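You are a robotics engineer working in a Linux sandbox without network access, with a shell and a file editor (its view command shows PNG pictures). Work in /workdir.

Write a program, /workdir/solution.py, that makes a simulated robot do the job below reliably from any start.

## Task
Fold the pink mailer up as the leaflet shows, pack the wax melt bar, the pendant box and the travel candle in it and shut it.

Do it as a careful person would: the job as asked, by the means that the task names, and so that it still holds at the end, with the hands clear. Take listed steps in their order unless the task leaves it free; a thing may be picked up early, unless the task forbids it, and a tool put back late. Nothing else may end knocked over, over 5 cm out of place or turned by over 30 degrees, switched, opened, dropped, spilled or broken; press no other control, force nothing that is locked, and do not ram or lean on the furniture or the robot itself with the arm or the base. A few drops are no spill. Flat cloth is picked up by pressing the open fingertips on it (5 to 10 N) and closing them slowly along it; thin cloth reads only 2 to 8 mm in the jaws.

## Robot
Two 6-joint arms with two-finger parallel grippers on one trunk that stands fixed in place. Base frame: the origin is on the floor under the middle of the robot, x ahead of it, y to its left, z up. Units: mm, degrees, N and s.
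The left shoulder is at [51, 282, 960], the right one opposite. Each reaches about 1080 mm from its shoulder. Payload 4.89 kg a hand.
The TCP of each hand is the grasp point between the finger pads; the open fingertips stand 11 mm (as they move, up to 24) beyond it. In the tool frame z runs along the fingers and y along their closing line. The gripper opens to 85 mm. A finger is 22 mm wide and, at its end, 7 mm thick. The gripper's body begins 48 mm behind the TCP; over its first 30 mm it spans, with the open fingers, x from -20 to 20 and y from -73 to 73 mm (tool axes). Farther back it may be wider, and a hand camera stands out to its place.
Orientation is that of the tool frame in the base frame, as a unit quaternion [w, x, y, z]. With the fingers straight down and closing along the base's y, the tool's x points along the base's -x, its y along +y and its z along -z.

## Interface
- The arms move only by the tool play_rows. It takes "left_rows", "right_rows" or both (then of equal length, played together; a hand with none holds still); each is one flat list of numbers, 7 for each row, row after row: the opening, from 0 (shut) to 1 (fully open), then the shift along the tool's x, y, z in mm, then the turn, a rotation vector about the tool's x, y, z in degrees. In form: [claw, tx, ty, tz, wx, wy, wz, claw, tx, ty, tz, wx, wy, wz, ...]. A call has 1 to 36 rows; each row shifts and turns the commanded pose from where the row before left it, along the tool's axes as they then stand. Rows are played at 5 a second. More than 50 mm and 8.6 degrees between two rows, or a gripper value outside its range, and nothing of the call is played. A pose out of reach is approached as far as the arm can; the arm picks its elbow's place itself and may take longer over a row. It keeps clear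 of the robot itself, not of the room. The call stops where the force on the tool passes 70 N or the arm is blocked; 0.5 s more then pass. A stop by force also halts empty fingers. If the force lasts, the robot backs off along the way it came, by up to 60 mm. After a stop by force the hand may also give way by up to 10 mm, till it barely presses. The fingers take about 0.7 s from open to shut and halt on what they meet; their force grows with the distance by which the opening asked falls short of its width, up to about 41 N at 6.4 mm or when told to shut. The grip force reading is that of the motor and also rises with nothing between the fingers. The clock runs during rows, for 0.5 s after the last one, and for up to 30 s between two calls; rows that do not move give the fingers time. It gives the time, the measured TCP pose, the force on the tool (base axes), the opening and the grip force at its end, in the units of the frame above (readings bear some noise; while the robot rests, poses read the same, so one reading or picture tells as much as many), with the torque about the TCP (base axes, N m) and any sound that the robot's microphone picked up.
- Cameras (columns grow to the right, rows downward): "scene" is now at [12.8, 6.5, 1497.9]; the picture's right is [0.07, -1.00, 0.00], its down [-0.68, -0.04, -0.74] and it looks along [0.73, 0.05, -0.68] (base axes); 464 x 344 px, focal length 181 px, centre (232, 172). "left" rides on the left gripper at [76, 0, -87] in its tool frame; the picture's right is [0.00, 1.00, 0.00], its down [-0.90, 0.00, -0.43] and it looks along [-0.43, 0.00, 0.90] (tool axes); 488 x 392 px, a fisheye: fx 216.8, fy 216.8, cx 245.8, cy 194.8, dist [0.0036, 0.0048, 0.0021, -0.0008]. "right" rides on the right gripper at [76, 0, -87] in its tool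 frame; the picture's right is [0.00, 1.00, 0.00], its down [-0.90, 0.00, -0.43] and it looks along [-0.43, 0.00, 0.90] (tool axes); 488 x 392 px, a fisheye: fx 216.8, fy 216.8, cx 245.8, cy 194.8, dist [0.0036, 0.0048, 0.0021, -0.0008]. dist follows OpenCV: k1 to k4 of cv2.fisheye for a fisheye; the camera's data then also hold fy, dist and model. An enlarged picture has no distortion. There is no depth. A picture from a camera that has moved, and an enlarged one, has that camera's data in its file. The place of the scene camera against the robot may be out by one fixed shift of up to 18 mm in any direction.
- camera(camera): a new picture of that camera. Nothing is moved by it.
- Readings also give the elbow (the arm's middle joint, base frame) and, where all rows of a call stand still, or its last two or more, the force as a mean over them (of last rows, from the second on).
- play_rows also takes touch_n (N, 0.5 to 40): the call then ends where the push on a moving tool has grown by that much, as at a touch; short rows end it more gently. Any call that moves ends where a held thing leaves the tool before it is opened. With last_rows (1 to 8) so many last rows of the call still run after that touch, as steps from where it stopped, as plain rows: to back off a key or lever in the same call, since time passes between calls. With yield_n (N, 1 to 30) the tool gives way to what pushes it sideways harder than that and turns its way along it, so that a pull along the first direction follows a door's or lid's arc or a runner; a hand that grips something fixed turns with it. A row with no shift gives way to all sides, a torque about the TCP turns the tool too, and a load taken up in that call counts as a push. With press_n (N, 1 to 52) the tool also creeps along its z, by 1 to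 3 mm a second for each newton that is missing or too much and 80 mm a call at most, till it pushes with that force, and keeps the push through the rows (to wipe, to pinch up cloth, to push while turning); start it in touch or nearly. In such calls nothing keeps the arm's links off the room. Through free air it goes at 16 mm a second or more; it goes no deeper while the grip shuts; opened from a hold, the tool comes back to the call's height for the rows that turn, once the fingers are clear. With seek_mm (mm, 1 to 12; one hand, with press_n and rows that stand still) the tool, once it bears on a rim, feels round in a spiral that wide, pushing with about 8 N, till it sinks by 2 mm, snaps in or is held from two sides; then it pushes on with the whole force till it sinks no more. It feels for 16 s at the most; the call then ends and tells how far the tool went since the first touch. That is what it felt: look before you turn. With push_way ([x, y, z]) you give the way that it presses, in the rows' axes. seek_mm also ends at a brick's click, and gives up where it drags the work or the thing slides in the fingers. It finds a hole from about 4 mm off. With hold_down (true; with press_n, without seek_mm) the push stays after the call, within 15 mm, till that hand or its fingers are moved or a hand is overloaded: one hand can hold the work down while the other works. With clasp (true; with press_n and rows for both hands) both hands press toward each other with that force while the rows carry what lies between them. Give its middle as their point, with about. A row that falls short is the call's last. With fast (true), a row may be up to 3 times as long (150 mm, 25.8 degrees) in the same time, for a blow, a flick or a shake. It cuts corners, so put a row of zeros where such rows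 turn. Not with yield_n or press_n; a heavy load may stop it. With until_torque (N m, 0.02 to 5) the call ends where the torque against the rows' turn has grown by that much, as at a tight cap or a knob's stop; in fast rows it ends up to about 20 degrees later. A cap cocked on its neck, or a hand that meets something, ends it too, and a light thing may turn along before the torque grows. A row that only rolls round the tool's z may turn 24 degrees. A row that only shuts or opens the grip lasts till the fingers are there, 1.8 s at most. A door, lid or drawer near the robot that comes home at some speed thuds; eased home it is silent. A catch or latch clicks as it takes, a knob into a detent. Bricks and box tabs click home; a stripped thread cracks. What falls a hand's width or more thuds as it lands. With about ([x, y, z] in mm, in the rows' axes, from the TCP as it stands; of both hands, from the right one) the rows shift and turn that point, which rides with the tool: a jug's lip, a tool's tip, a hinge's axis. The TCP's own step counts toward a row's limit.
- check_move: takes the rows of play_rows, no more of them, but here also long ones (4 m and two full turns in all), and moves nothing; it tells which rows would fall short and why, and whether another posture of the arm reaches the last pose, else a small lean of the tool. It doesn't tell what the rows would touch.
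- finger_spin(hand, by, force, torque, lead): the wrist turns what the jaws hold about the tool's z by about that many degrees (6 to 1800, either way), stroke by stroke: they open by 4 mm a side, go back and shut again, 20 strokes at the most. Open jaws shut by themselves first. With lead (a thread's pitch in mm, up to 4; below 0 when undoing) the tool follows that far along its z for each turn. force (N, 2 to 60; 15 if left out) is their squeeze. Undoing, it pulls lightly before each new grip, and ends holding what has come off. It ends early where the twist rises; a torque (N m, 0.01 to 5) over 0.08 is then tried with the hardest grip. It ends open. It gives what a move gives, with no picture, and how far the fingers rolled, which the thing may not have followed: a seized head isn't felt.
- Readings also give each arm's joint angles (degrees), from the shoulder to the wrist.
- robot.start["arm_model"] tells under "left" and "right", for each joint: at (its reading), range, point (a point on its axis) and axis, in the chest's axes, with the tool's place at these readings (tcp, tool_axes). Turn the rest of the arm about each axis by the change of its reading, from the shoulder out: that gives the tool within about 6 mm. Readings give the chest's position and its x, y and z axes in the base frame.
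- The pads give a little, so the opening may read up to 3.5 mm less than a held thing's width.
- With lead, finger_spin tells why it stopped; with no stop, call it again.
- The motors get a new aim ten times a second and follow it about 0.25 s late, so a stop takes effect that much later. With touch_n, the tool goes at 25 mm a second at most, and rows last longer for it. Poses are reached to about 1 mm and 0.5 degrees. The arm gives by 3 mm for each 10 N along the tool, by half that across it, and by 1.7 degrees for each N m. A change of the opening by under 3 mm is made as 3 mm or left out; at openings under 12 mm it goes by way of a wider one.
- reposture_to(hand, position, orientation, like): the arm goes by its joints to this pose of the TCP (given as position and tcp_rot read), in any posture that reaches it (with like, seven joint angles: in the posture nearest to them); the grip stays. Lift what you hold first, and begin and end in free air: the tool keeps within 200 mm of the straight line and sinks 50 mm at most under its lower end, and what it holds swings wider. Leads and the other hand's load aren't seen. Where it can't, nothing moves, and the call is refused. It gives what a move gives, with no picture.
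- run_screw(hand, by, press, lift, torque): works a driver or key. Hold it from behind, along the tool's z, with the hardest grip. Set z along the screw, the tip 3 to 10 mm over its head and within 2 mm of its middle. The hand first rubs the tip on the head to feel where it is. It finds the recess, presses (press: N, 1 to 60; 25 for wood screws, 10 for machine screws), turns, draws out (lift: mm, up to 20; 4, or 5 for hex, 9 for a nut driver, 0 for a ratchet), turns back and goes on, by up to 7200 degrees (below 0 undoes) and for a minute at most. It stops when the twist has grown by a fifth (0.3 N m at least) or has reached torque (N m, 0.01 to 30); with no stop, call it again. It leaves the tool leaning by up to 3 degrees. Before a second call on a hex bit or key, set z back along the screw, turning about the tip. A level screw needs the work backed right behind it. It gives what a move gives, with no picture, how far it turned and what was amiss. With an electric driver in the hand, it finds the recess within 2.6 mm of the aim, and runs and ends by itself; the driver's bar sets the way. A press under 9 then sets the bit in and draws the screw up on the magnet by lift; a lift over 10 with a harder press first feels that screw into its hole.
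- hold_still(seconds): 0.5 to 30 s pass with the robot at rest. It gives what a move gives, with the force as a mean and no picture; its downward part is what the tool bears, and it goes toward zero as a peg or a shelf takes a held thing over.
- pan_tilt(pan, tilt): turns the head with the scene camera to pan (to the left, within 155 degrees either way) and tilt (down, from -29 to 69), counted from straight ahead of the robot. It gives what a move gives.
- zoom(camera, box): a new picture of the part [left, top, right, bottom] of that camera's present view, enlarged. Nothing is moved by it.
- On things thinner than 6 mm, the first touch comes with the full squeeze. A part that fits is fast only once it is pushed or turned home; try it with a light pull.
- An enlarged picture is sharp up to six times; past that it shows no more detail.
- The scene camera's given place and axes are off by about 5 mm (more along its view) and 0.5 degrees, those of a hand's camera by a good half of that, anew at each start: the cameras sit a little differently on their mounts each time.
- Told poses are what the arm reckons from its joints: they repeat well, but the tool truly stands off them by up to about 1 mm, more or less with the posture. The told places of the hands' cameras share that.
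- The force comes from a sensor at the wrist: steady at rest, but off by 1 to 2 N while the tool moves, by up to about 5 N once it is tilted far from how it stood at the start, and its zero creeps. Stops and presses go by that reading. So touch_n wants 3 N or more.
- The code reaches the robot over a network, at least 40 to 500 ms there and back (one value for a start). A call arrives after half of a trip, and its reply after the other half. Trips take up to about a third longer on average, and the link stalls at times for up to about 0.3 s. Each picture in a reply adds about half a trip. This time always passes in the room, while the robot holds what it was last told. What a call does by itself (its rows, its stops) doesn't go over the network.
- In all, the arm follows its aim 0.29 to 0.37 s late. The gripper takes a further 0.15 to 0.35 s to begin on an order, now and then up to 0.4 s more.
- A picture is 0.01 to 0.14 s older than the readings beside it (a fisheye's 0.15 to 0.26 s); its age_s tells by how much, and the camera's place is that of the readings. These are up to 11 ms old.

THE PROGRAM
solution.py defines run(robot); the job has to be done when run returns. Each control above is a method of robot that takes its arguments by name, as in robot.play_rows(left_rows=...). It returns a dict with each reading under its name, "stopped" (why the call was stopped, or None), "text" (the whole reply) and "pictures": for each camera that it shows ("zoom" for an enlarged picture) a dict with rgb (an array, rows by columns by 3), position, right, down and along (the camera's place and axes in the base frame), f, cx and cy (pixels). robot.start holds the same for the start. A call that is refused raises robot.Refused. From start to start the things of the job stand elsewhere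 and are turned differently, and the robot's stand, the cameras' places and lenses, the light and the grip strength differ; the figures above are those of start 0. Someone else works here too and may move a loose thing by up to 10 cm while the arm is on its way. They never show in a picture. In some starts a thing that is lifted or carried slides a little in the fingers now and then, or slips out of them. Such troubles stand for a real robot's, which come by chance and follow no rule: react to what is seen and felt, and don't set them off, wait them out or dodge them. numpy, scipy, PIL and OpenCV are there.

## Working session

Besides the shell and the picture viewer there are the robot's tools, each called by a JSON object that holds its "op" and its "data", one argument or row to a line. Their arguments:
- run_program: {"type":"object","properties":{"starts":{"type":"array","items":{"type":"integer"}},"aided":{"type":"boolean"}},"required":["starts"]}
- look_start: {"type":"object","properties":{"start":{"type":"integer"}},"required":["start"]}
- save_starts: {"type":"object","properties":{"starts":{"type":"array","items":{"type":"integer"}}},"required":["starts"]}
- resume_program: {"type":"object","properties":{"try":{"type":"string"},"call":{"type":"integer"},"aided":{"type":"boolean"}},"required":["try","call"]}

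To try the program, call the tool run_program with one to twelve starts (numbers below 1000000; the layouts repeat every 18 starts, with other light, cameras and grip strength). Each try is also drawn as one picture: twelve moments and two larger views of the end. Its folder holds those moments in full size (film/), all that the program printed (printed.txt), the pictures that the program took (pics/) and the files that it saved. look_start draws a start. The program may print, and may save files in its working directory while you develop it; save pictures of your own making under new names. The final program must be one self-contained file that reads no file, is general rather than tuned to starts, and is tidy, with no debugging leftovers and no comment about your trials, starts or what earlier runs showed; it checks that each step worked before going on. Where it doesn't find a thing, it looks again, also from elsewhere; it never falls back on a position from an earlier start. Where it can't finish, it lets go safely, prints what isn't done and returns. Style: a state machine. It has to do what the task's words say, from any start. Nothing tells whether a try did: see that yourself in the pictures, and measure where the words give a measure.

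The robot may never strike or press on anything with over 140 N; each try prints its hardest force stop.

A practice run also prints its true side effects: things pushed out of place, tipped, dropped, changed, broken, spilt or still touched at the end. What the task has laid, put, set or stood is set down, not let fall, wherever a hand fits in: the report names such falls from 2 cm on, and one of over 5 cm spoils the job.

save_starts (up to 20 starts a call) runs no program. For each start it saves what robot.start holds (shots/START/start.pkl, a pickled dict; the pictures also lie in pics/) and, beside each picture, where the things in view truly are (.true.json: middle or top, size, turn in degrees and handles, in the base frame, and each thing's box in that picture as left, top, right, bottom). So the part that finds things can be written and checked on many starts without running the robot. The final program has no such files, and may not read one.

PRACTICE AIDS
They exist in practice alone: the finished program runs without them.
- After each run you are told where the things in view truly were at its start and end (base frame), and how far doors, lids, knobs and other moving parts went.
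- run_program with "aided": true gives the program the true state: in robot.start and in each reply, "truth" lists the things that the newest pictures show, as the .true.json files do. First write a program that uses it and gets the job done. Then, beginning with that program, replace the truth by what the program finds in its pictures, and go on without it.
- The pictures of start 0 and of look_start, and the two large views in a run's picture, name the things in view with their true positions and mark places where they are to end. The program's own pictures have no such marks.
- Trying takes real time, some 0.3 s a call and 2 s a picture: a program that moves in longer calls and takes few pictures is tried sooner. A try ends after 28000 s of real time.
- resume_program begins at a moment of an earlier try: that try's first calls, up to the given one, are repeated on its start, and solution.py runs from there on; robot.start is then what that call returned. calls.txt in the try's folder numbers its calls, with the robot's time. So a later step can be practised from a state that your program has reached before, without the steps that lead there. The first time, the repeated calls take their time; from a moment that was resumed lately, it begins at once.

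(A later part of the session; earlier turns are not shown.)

```bash
cd /workdir; ls; ls dev src runs
```

```text
__pycache__
dev
pics
runs
shots
solution.py
src
start0
view
dev:
__pycache__
build.sh
cmp.py
dry.py
edges.py
geo.py
kin.py
lay.py
lib.py
m.py
reach.py
rect.py
sheet.py
shim.py
steps.py
ti.py
tv.py

runs:
002_start1
003_start0
004_start0
005_start0
006_start0
007_start0
008_start0
009_start0
010_start0
011_start0
012_start0
013_start0
014_start0
015_start0
016_start0
017_start0
018_start0
019_start1
019_start18
019_start2
020_start0
021_start18
022_start0
023_start0
024_start0
025_start0
026_start0
027_start0
028_start0
029_start0
030_start0
031_start0
032_start0
033_start0
034_start0
035_start0
036_start0
037_start0
038_start0

src:
a_geometry.py
b_vision.py
c_items.py
d_arm.py
e_job.py
main.txt
```

```bash
cd /workdir; cat src/a_geometry.py src/b_vision.py
```

```text
"""Fold a roll-end mailer, pack a wax melt bar, a pendant box and a travel candle in it, shut it.

The blank is drawn to the table's edge, where the fingers get under its walls. One hand holds it
while the other folds. Card springs back, so each crease is bent past its angle and held a while.

Lengths are in mm, angles in degrees, forces in N. The mailer's frame lies on the table under the
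middle of its floor: u runs from the front wall to the back wall, v to the left, z up.
"""
import re
from collections import Counter, namedtuple

import cv2
import numpy as np
from scipy.spatial.transform import Rotation

LEFT, RIGHT = 1, -1
NAMES = {LEFT: "left", RIGHT: "right"}
X, Y, Z = np.eye(3)


# ---------------------------------------------------------------------------------------------
# Frames and poses
# ---------------------------------------------------------------------------------------------

def turn(axis, degrees):
    return Rotation.from_rotvec(np.asarray(axis, float) * np.radians(degrees)).as_matrix()


def turn_between(first, second):
    """The rotation vector, in the first axes, that leads to the second."""
    return np.degrees(Rotation.from_matrix(first.T @ second).as_rotvec())


def wrap(degrees, period=360):
    return (degrees + period / 2) % period - period / 2


def steps(first, last, step):
    return np.linspace(first, last, int(np.ceil(abs(last - first) / step)) + 1)


class Pose(namedtuple("Pose", "point axes opening")):
    """A hand's TCP, its axes as columns and its opening from 0 to 1."""

    def shifted(self, u=0.0, v=0.0, z=0.0):
        return self._replace(point=self.point + [u, v, z])

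    def backed(self, distance):
        return self._replace(point=self.point - distance * self.axes[:, 2])

    def opened(self, opening):
        return self._replace(opening=opening)


class Frame:
    """A level frame: its origin in the base frame and its turn about the vertical."""

    def __init__(self, origin, yaw):
        self.origin = np.array(origin, float)
        self.yaw = float(yaw)
        self.axes = turn(Z, yaw)

    def to_base(self, points):
        return np.asarray(points, float) @ self.axes.T + self.origin

    def to_local(self, points):
        return (np.asarray(points, float) - self.origin) @ self.axes

    def pose_to_base(self, pose):
        return Pose(self.to_base(pose.point), self.axes @ pose.axes, pose.opening)

    def pose_to_local(self, pose):
        return Pose(self.to_local(pose.point), self.axes.T @ pose.axes, pose.opening)

    def shifted(self, u=0.0, v=0.0, z=0.0):
        return Frame(self.to_base([u, v, z]), self.yaw)

    def near(self, other, distance, degrees):
        return (np.linalg.norm(self.origin[:2] - other.origin[:2]) < distance
                and abs(wrap(self.yaw - other.yaw)) < degrees)


BASE = Frame([0, 0, 0], 0)


# ---------------------------------------------------------------------------------------------
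# The mailer: panels on hinges, given as they lie in the flat blank
# ---------------------------------------------------------------------------------------------

CARD = 3.0
HALF_DEPTH = 54.0
LID_HINGE = 121.5
TUCK_HINGE = 226.5
EAR_HINGE = 89.5
WING_HINGE = 82.0
RIM = 70.0

Panel = namedtuple("Panel", "parent hinge outward outline")


def arc(u, v, radius, first, last, count=5):
    return [(u + radius * np.cos(a), v + radius * np.sin(a))
            for a in np.radians(np.linspace(first, last, count))]


def rectangle(u0, u1, v0, v1):
    return [(u0, v0), (u1, v0), (u1, v1), (u0, v1)]


def mailer_panels():
    front = [(-54, -91), (-54, 91), (-122, 91), *arc(-122, 0, 10, 90, -90), (-122, -91)]
    tuck = [(TUCK_HINGE, -77.5), *arc(266, -57.5, 20, -90, 0), *arc(266, 57.5, 20, 0, 90),
            (TUCK_HINGE, 77.5)]
    ear = [(56.5, EAR_HINGE), (119, EAR_HINGE), (118, 115), (104, 140), (56.5, 140)]
    wing = [(122, WING_HINGE), (217, WING_HINGE), (196, 141), (166, 141), (148, 128), (132, 106)]
    inner = [(-52, 168.3), (52, 168.3), (48.5, 234), (-48.5, 234)]
    panels = {
        "floor": Panel(None, None, None, rectangle(-54, 54, -93.5, 93.5)),
        "front": Panel("floor", -HALF_DEPTH * X, -X, front),
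        "back": Panel("floor", HALF_DEPTH * X, X, rectangle(54, LID_HINGE, -91, 91)),
        "lid": Panel("back", LID_HINGE * X, X, rectangle(LID_HINGE, TUCK_HINGE, -82.5, 82.5)),
        "tuck": Panel("lid", TUCK_HINGE * X, X, tuck),
    }
    for side in (LEFT, RIGHT):
        for name, parent, hinge, outline in (
                ("front ear", "front", EAR_HINGE, [(-u, v) for u, v in ear]),
                ("back ear", "back", EAR_HINGE, ear),
                ("wing", "lid", WING_HINGE, wing),
                ("outer", "floor", 93.5, rectangle(-55.5, 55.5, 93.5, 161)),
                ("top", ("outer", side), 161, rectangle(-52, 52, 161, 168.3)),
                ("inner", ("top", side), 168.3, inner)):
            panels[name, side] = Panel(parent, hinge * side * Y, side * Y,
                                       [(u, v * side) for u, v in outline])
    return panels


PANELS = mailer_panels()


def panel_place(folds, name):
    """The rotation and shift that take a panel from the flat blank to its folded place."""
    panel = PANELS[name]
    if panel.parent is None:
        return np.eye(3), np.zeros(3)
    axes, shift = panel_place(folds, panel.parent)
    own = turn(np.cross(panel.outward, Z), folds.get(name, 0))
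    pivot = panel.hinge + CARD / 2 * Z
    return axes @ own, axes @ (pivot - own @ pivot) + shift


def outer_face(folds, name, u, v):
    """A point on the side of a panel that lay on the table, and the normal there."""
    axes, shift = panel_place(folds, name)
    return axes @ [u, v, 0] + shift, -axes[:, 2]


def loop(outline, height, step=4.0):
    """An outline as a close row of points at a height."""
    corners = np.array(outline, float)
    points = np.vstack([np.linspace(a, b, int(np.linalg.norm(b - a) / step) + 1, endpoint=False)
                        for a, b in zip(corners, np.roll(corners, -1, 0)) if (a != b).any()])
    return np.column_stack([points, np.full(len(points), height)])


def mailer_faces(folds, eye):
    """The rim of each panel's face that is turned to the eye."""
    faces = {}
    for name, panel in PANELS.items():
        axes, shift = panel_place(folds, name)
        inside_seen = (eye - shift) @ axes[:, 2] > CARD / 2
        faces[name] = loop(panel.outline, CARD * inside_seen) @ axes.T + shift
    return faces


# ---------------------------------------------------------------------------------------------
# Seeing
# ---------------------------------------------------------------------------------------------

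# tint: a map of the picture that is high on the thing and falls by about 1 at its outline.
# faces: gives the thing's faces, as an eye at some place in its frame sees them.
Looks = namedtuple("Looks", "tint faces")


def pinkness(rgb):
    return ((rgb[..., 0] + rgb[..., 2]) / 2 - rgb[..., 1]) / 25


def yellowness(rgb):
    return 5 * (rgb[..., :2].min(-1) - rgb[..., 2]) / (rgb.max(-1) + 25)


def tealness(rgb):
    return 5 * (rgb[..., 1:].min(-1) - rgb[..., 0]) / (rgb.max(-1) + 25)


def whiteness(rgb):
    return 5 * np.log(rgb.min(-1) + 25)


def mailer_looks(folds):
    return Looks(pinkness, lambda eye: list(mailer_faces(folds, eye).values()))


def pick(image, pixels):
    """The image's values at these places; NaN off the picture."""
    flat = (pixels - 0.5).astype(np.float32)
    return cv2.remap(image, flat[..., 0], flat[..., 1], cv2.INTER_LINEAR, borderValue=(np.nan,) * 4)


class View:
    """A hand camera's picture. Its mount is the camera's error of place and turn, in its axes."""

    def __init__(self, picture, mount):
        self.lens = picture
        self.mount = mount
        self.eye = np.array(picture["position"], float)
        self.axes = np.array([picture["right"], picture["down"], picture["along"]], float)
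        self.rgb = cv2.GaussianBlur(np.asarray(picture["rgb"], np.float32), (0, 0), 0.7)

    def project(self, points):
        rays = (points - self.eye) @ self.axes.T
        rays = rays + self.mount[:3] + np.cross(np.radians(self.mount[3:]), rays)
        across = np.hypot(rays[..., 0], rays[..., 1]) + 1e-9
        angle = np.arctan2(across, rays[..., 2])
        bent = angle * np.polyval([*self.lens["dist"][::-1], 1], angle ** 2)
        return (rays[..., :2] * (bent / across)[..., None] * [self.lens["f"], self.lens["fy"]]
                + [self.lens["cx"], self.lens["cy"]])

    def from_above(self, image, frame, us, vs):
        """The image laid onto a grid in the frame's level plane."""
        grid = np.stack(np.broadcast_arrays(us[:, None], vs[None, :], 0.0), -1)
        return pick(image, self.project(frame.to_base(grid)))


def common_outline(loops, shape, gaps):
    """Which pieces of these plane loops have free room of each of the gaps outside them.

    Gives that choice and the pieces' outward normals; a piece runs from a point to the next."""
    fine = 4
    cover = np.zeros((shape[0] * fine, shape[1] * fine), np.uint8)
    middles, normals = [], []
    for points in loops:
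        cv2.fillPoly(cover, [np.int32(points * fine)], 1)
        along = np.roll(points, -1, 0) - points
        sense = np.sign(np.sum(points[:, 0] * along[:, 1] - points[:, 1] * along[:, 0]))
        length = np.linalg.norm(along, axis=1, keepdims=True) + 1e-9
        middles.append(points + along / 2)
        normals.append(sense * along[:, ::-1] * [1, -1] / length)
    middles, normals = np.vstack(middles), np.vstack(normals)
    free = np.ones(len(middles), bool)
    for gap in gaps:
        column, row = np.int32((middles + gap * normals) * fine).T
        free &= (column >= 0) & (row >= 0) & (column < cover.shape[1]) & (row < cover.shape[0])
        free[free] = cover[row[free], column[free]] == 0
    return free, normals[free]


def piece_middles(faces):
    return np.vstack([(face + np.roll(face, -1, 0)) / 2 for face in faces])


def search(view, looks, top, region, cell, yaws):
    """The best match of a thing's plan outline in a region: its frame and a score up to 1.

    region: a frame at the height of the thing's foot and how far to look along its two axes."""
    frame, half_u, half_v = region
    faces = looks.faces(1e4 * Z)
    size = max(np.abs(face[:, :2]).max() for face in faces) + 4 * cell
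    free, normals = common_outline([face[:, :2] + size for face in faces],
                                   (int(2 * size),) * 2, (1, 2 * cell))
    every = max(1, len(normals) // 48)
    points, normals = piece_middles(faces)[free][::every, :2], normals[::every]
    margin = int(1.5 * size / cell)
    us, vs = (cell * np.arange(-n, n + 1) for n in
              (int(half_u / cell) + margin, int(half_v / cell) + margin))
    plan = view.from_above(looks.tint(view.rgb), frame.shifted(z=top), us, vs)

    def at(offset):
        row, column = margin + np.rint(offset / cell).astype(int)
        return plan[row:row + len(us) - 2 * margin, column:column + len(vs) - 2 * margin]

    best = (-1.0, None)
    for yaw in yaws:
        spin = turn(Z, yaw)[:2, :2].T
        score = sum(np.fmin(np.fmax(at(point - 2 * cell * normal) - at(point + 2 * cell * normal), 0), 1)
                    for point, normal in zip(points @ spin, normals @ spin)) / len(points)
        score = cv2.blur(score, (3, 3))
        row, column = np.unravel_index(score.argmax(), score.shape)
        if score[row, column] > best[0]:
            origin = frame.to_base([us[row + margin], vs[column + margin], 0])
            best = (float(score[row, column]), Frame(origin, frame.yaw + yaw))
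    return best[1], best[0]


def trace(view, frame, looks, reach):
    """Outline points of a thing, the edges found within reach of them, and the normals there."""
    faces = looks.faces(frame.to_local(view.eye))
    free, normals = common_outline([view.project(frame.to_base(face)) for face in faces],
                                   view.rgb.shape, (0.7, 3))
    points = piece_middles(faces)[free]
    if not len(points):
        return points, normals, normals, 0
    pixels = view.project(frame.to_base(points))
    offsets = np.arange(-reach - 1.5, reach + 1.6, 0.25)
    profile = pick(looks.tint(view.rgb), pixels[:, None] + offsets[:, None] * normals[:, None])
    fall = np.nan_to_num(profile[:, :-12] - profile[:, 12:])
    peak = fall.argmax(1)
    found = (fall.max(1) > 0.35) & (peak > 0) & (peak < fall.shape[1] - 1)
    edges = pixels + offsets[6 + peak, None] * normals
    return points[found], edges[found], normals[found], len(points)


def align(views, frame, looks, height_play=0.0, mounts=(), reaches=(8, 5, 3, 2, 2)):
    """Fit a thing's frame to its outline in the views; gives it and the share of outline seen.

    The given mounts, which belong to these views, are fitted along with it and changed in place."""
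    # Unknowns: the frame's shift and turn, how far the outline looks grown, and the mounts.
    play = np.array([50, 50, height_play, 20, 0.5] + [3, 3, 3, 0.3, 0.3, 0.3] * len(mounts))
    amounts = np.zeros(len(play))

    def apply(values):
        for mount, own in zip(mounts, (values * play)[5:].reshape(-1, 6)):
            mount[:] = own
        return Frame(frame.origin + values[:3] * play[:3], frame.yaw + values[3] * play[3])

    def misses(values):
        moved = apply(values)
        return values[4] * play[4] + np.concatenate([
            np.sum((view.project(moved.to_base(points)) - edges) * normals, 1)
            for view, (points, edges, normals, _) in zip(views, traces)])

    for reach in reaches:
        traces = [trace(view, apply(amounts), looks, reach) for view in views]
        for _ in range(3):
            miss = misses(amounts)
            slope = np.column_stack([(misses(amounts + nudge) - miss) / 1e-3
                                     for nudge in 1e-3 * np.eye(len(play))])
            weighted = slope.T / (1 + (3 * miss / reach) ** 2)
            amounts -= np.linalg.solve(weighted @ slope + np.eye(len(play)), weighted @ miss + amounts)
    share = np.sum(np.abs(misses(amounts)) < 1.5) / max(1, sum(count for *_, count in traces))
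    return apply(amounts), share


def find_table_edge(view, blank):
    """A frame on the table's front edge, found as the straight step of colour before the blank."""
    us, vs = np.arange(-330.0, 0), np.arange(-380.0, 381, 4)
    best = (0.0, None)
    for yaw in steps(-15, 15, 0.25):
        frame = Frame(blank.origin, yaw)
        plan = view.from_above(view.rgb, frame, us, vs)
        step = np.linalg.norm(np.log((plan[6:] + 10) / (plan[:-6] + 10)), axis=2)
        strength = np.quantile(np.nan_to_num(step), 0.4, axis=1)
        if strength.max() > best[0]:
            best = (strength.max(), frame.shifted(u=us[3 + strength.argmax()]))
    return best[1], best[0]
```

```bash
cd /workdir; cat src/c_items.py src/d_arm.py
```

```text
Item = namedtuple("Item", "name length width height looks end")


def solid_looks(tint, outlines, heights):
    faces = [loop(outline, height, 2.0) for outline in outlines for height in heights]
    return Looks(tint, lambda eye: faces)


# The bar is known by its yellow ends to both sides of the label. Each thing's `end` is the side
# of the mailer that it is pushed to; the candle stays in the middle.
BAR = Item("wax melt bar", 84, 43, 16, solid_looks(
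    yellowness, [rectangle(15, 42, -21.5, 21.5), rectangle(-42, -15, -21.5, 21.5)], (0, 16)), RIGHT)
PENDANT = Item("pendant box", 68, 46, 16, solid_looks(
    tealness, [rectangle(-34, 34, -23, 23)], (0, 16)), LEFT)
CANDLE = Item("travel candle", 51, 51, 17, solid_looks(
    whiteness, [arc(0, 0, 25.5, 0, 350, 36)], (17,)), 0)
ITEMS = (BAR, PENDANT, CANDLE)


# ---------------------------------------------------------------------------------------------
# The hands
# ---------------------------------------------------------------------------------------------

JAWS = 85.0
PAD = 6.4
DOWN = np.diag([-1.0, 1.0, -1.0])


class Blocked(Exception):
    """A move was stopped by force."""


def tip_reach(opening):
    """How far the fingertips stand beyond the TCP; they swing on links."""
    return np.sqrt(57.2 ** 2 - (opening * JAWS / 2 - 5) ** 2) - 32.5


def tool_axes(lean=0.0, toward=180.0, roll=0.0, side=LEFT):
    """Fingers down and camera to the front, then rolled about the vertical, then with the hand's
    body leant toward an azimuth (0 is +u, 90 is +v). For the right side the mirror image."""
    return turn(turn(Z, side * toward) @ Y, lean) @ turn(Z, side * roll) @ DOWN


def tips_at(u, v, z, axes=DOWN, opening=0.0):
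    """The pose with the middle between the fingertips at this place."""
    return Pose(np.array([u, v, z], float), axes, opening).backed(tip_reach(opening))


def touching(point, normal, axes, opening=0.0, finger=0):
    """The pose in which a fingertip touches a plane over this point of it.

    finger: 1 or -1 for the finger on that side of the tool's y, 0 for the two together."""
    half, reach = opening * JAWS / 2, tip_reach(opening)
    end = ((11, 0, 0), (11, PAD, 0), (7, PAD, 7), (7, 13, 9))
    corners = np.array([[sign * x, which * (half + y), reach - back] for x, y, back in end
                        for sign in (1, -1) for which in ((finger,) if finger else (1, -1))])
    middle = np.array([0, finger * (half + PAD / 2), reach])
    stand_off = -((corners - middle) @ axes.T @ normal).min()
    return Pose(point + stand_off * np.asarray(normal) - axes @ middle, axes, opening)


def rows_along(start, poses):
    rows = []
    for pose in poses:
        rows += [pose.opening, *start.axes.T @ (pose.point - start.point),
                 *turn_between(start.axes, pose.axes)]
        start = pose
    return [float(number) for number in rows]


class Arm:
    """One arm. It keeps the commanded pose (aim), from which the rows of the next call start."""

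    def __init__(self, robot, side):
        self.robot = robot
        self.name = NAMES[side]
        self.mount = np.zeros(6)
        self.reply = robot.start
        self.aim = self.measured()
        self.carrying = False
        self.clicks = 0

    def reading(self, name):
        return np.array(self.reply[f"{self.name}_{name}"], float)

    def measured(self):
        axes = Rotation.from_quat(np.roll(self.reading("tcp_rot"), -1)).as_matrix()
        return Pose(self.reading("position"), axes, min(1.0, float(self.reading("finger_gap")) / JAWS))

    def here(self, frame):
        return frame.pose_to_local(self.aim)

    def tips(self, frame):
        """Where the fingertips are measured to be."""
        pose = self.measured()
        return frame.to_local(pose.backed(-tip_reach(pose.opening)).point)

    def move(self, frame, *poses, pace=40.0, turn_pace=8.0, **options):
        """Go through the poses, by at most the pace a row. True if a touch ended the move.

        If what the hand carries leaves it, the move ends there and `carrying` turns False."""
        path = [self.aim]
        for pose in map(frame.pose_to_base, poses):
            start = path[-1]
            shift, spin = pose.point - start.point, turn_between(start.axes, pose.axes)
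            count = max(np.linalg.norm(shift) / pace, np.linalg.norm(spin) / turn_pace, 1)
            path += [Pose(start.point + part * shift, start.axes @ turn(spin, part), pose.opening)
                     for part in np.linspace(0, 1, int(np.ceil(count - 1e-6)) + 1)[1:]]
        path = path[1:]
        while path:
            stop = self.play(path[:36], options)
            if stop is None:
                path = path[36:]
            elif "left the tool" in stop:
                if self.carrying:
                    self.carrying = False
                    return False
                row = re.search(r"row (\d+)", stop)
                path = path[max(1, int(row.group(1)) - 1 if row else 1):]
            elif "as was asked" in stop:
                return True
            else:
                raise Blocked(f"the {self.name} hand was {stop}")
        return False

    def play(self, poses, options):
        rows = {f"{self.name}_rows": rows_along(self.aim, poses)}
        self.reply = self.robot.play_rows(**rows, **options)
        self.clicks += sum(line.count("click") for line in self.reply["text"].splitlines()
                           if line.startswith("heard"))
        # The robot's commanded pose is the measured one, but for what the arm gives under load.
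        asked, now = poses[-1], self.measured()
        force = now.axes.T @ self.reading("contact_force")
        give = now.axes @ (force * [0.15, 0.15, 0.3]) * (np.linalg.norm(force) > 2.5)
        shift, spin = now.point - give - asked.point, turn_between(asked.axes, now.axes)
        astray = np.linalg.norm(shift) > 1.3 or np.linalg.norm(spin) > 1.2
        trust = 1.0 if astray or self.reply["stopped"] or "press_n" in options else 0.35
        self.aim = Pose(asked.point + trust * shift, asked.axes @ turn(spin, trust), asked.opening)
        return self.reply["stopped"]

    def reaches(self, frame, *poses):
        rows = rows_along(self.aim, [frame.pose_to_base(pose) for pose in poses])
        return "short" not in self.robot.check_move(**{f"{self.name}_rows": rows})["text"]

    def stay(self, rows=1, **options):
        self.move(BASE, *[self.aim] * rows, **options)

    def grip(self, opening):
        self.move(BASE, self.aim.opened(opening))

    def lower(self, depth, force, pace=1.5):
        """Go down by the depth at most, till the push has grown by the force. True on a touch."""
        return self.move(BASE, self.aim.shifted(z=-depth), pace=pace, touch_n=force)

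    def hold_down(self, force):
        self.stay(5, press_n=force, hold_down=True, push_way=[float(x) for x in -self.aim.axes[2]])

    def wait(self, seconds):
        self.reply = self.robot.hold_still(seconds=seconds)

    def look(self, frame=BASE, *poses):
        """Go through the poses, come to rest and take a picture."""
        if poses:
            self.move(frame, *poses, poses[-1], poses[-1])
        return View(self.robot.camera(camera=self.name)["pictures"][self.name], self.mount)


# ---------------------------------------------------------------------------------------------
# Hand poses for the folds, in the mailer's frame
# ---------------------------------------------------------------------------------------------

SETTING_TIME = 7.0
LID_AT_REST = -13.0


def both(name, angle):
    return {(name, side): angle for side in (LEFT, RIGHT)}


ERECTED = {"front": 90, "back": 88, "lid": LID_AT_REST, **both("front ear", 90), **both("back ear", 90),
           **both("outer", 90), **both("top", 90), **both("inner", 90)}


def overhead(side, roll=90.0):
    """Clear above the mailer's side; rolled by 90 degrees, the camera is over the mailer."""
    return tips_at(10, side * 106, 230, tool_axes(roll=roll, side=side))


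def parked(side):
    return tips_at(-10, side * 200, 200, tool_axes(20, 90, 0, side))


def flat_hold(u, z):
    """The right hand, leaning far to the front, with both open fingertips on the flat blank."""
    return touching(np.array([u, 0, z], float), Z, tool_axes(56), 0.6)


def back_stroke(angle):
    """The left finger lifts the back wall by the tuck flap, then slides down to push the wall."""
    radius = np.interp(angle, [84, 104], [188, 58])
    early, late = np.interp(angle, [62, 84], [0, 1]), np.interp(angle, [104, 134], [0, 1])
    axes = tool_axes(68 - 38 * late, 95 - 35 * early - 45 * late, 5 - 35 * early + 20 * late)
    folds = {"back": angle, "lid": np.interp(radius, [67, 188], [0, 10])}
    u = HALF_DEPTH + radius
    name = "tuck" if u > TUCK_HINGE else "lid" if u > LID_HINGE else "back"
    return touching(*outer_face(folds, name, u, 58 - 48 * late), axes)


def front_pinch(side, angle=90.0):
    """A pinch on the front wall from its free edge, the hand leaning out to its side."""
    fold = turn(Y, angle - 90)
    place = np.array([-HALF_DEPTH, 0, CARD / 2]) + fold @ [0, side * 48, 36]
    return tips_at(*place, fold @ tool_axes(25, 90, -90, side))


def front_ear_stroke(side, angle):
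    axes = tool_axes(np.interp(angle, [0, 90, 160], [14, 10, 8]),
                     np.interp(angle, [0, 90, 160], [140, 90, 70]), 0, side)
    name = "front ear", side
    return touching(*outer_face({"front": 90, name: angle}, name, -78.5, side * (EAR_HINGE + 36)), axes)


def back_ear_stroke(side, angle, height=26.0):
    """The finger comes in under the wing. It ends low, so that it does not tip the wall back."""
    if angle < 0:
        return back_ear_stroke(side, 0, height).shifted(-0.78 * angle, 0.3 * side * angle)
    axes = tool_axes(np.interp(angle, [10, 50, 100, 150], [57, 50, 24, 18]),
                     np.interp(angle, [0, 45, 100, 150], [72, 95, 125, 165]),
                     np.interp(angle, [0, 30], [-18, 0]), side)
    name, u = ("back ear", side), 52.5 + np.interp(angle, [70, 130], [height, 13])
    return touching(*outer_face({"back": 91, name: angle}, name, u, side * (EAR_HINGE + 36)), axes)


def side_stroke(side, total, opening=0.0):
    """A finger on the inner wall raises the side and rolls it over; total sums its three creases."""
    outer = min(90.0, 0.87 * total)
    rest = (total - outer) / 2
    folds = {("outer", side): outer, ("top", side): min(rest, 90), ("inner", side): rest}
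    axes = (turn(X, -side * np.interp(total, [15, 70, 150, 200, 235], [64, 48, 15, 15, 0]))
            @ tool_axes(np.interp(total, [70, 200], [16, 10])))
    u, v = np.interp(total, [15, 70], [-36, -4]), np.interp(total, [150, 180, 225], [214, 207, 219])
    return touching(*outer_face(folds, ("inner", side), u, side * v), axes, opening, -side if opening else 0)


def side_squeeze(side, gap):
    """The jaws astride the double wall, the outer finger keeping to the outer wall."""
    return tips_at(-4, side * min(89.9, 96 - gap / 2), np.interp(gap, [24, 51], [15, 30]),
                   tool_axes(10), gap / JAWS)


def rim_hold(side):
    """Both open fingertips on a side wall's top."""
    return tips_at(-15, side * 98, RIM - 0.8, tool_axes(22, 90, -90, side), 0.6)


def gripping(item, u, v, z, axes):
    """A light grip on a thing whose foot is at this place. The candle is held high, since there is
    no room for the fingers between its neighbours."""
    above_foot = 0.8 if item.end else 6.0
    pose = touching(np.array([u, v, z + above_foot]), Z, axes, item.width / JAWS)
    return pose.opened((item.width - 4) / JAWS)


def wing_stroke(side, angle):
    if angle < 0:
        return wing_stroke(side, 0).shifted(-0.78 * angle, 0.1 * side * angle)
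    axes = tool_axes(np.interp(angle, [10, 50, 100, 150], [45, 40, 28, 18]),
                     np.interp(angle, [0, 45, 100, 150], [75, 95, 125, 165]),
                     np.interp(angle, [0, 30], [-15, 0]), side)
    name = "wing", side
    return touching(*outer_face({**ERECTED, name: angle}, name, LID_HINGE + 44, side * (WING_HINGE + 42)), axes)


def tuck_pinch(angle):
    """A pinch on the tuck flap from its end; the lid is pushed back as the flap folds."""
    folds = {**ERECTED, "lid": np.interp(angle, [0, 115], [LID_AT_REST, -25]), "tuck": angle}
    axes, shift = panel_place(folds, "tuck")
    place = axes @ [TUCK_HINGE + 30, 20, CARD / 2] + shift
    return tips_at(*place, axes @ np.column_stack([Y, -Z, -X]))


def lid_stroke(angle):
    """The front finger of the open hand curls the tuck flap in behind the front wall and so draws
    the lid along; from there on the rear finger presses the lid down."""
    opening = 0.5
    if angle <= 63:
        folds = {**ERECTED, "lid": angle,
                 "tuck": np.interp(angle, [-13, 0, 15, 25, 35, 45], [66, 85, 98, 106, 111, 113])}
        axes = tool_axes(np.interp(angle, [29, 63], [0, 32]), 180, -90)
        return touching(*outer_face(folds, "tuck", TUCK_HINGE + 40, 0), axes, opening, -1)
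    along = np.interp(angle, [63, 72, 84, 90], [66, 64, 74, 84])
    point, normal = outer_face({**ERECTED, "lid": angle}, "lid", LID_HINGE + along, 0)
    fall = point[2] + CARD / 2 - np.interp(angle, [63, 70, 90], [78, 76, 73])
    axes = tool_axes(np.degrees(np.arcsin(fall / (opening * JAWS + PAD))), 180, -90)
    return touching(point, normal, axes, opening, 1)
```

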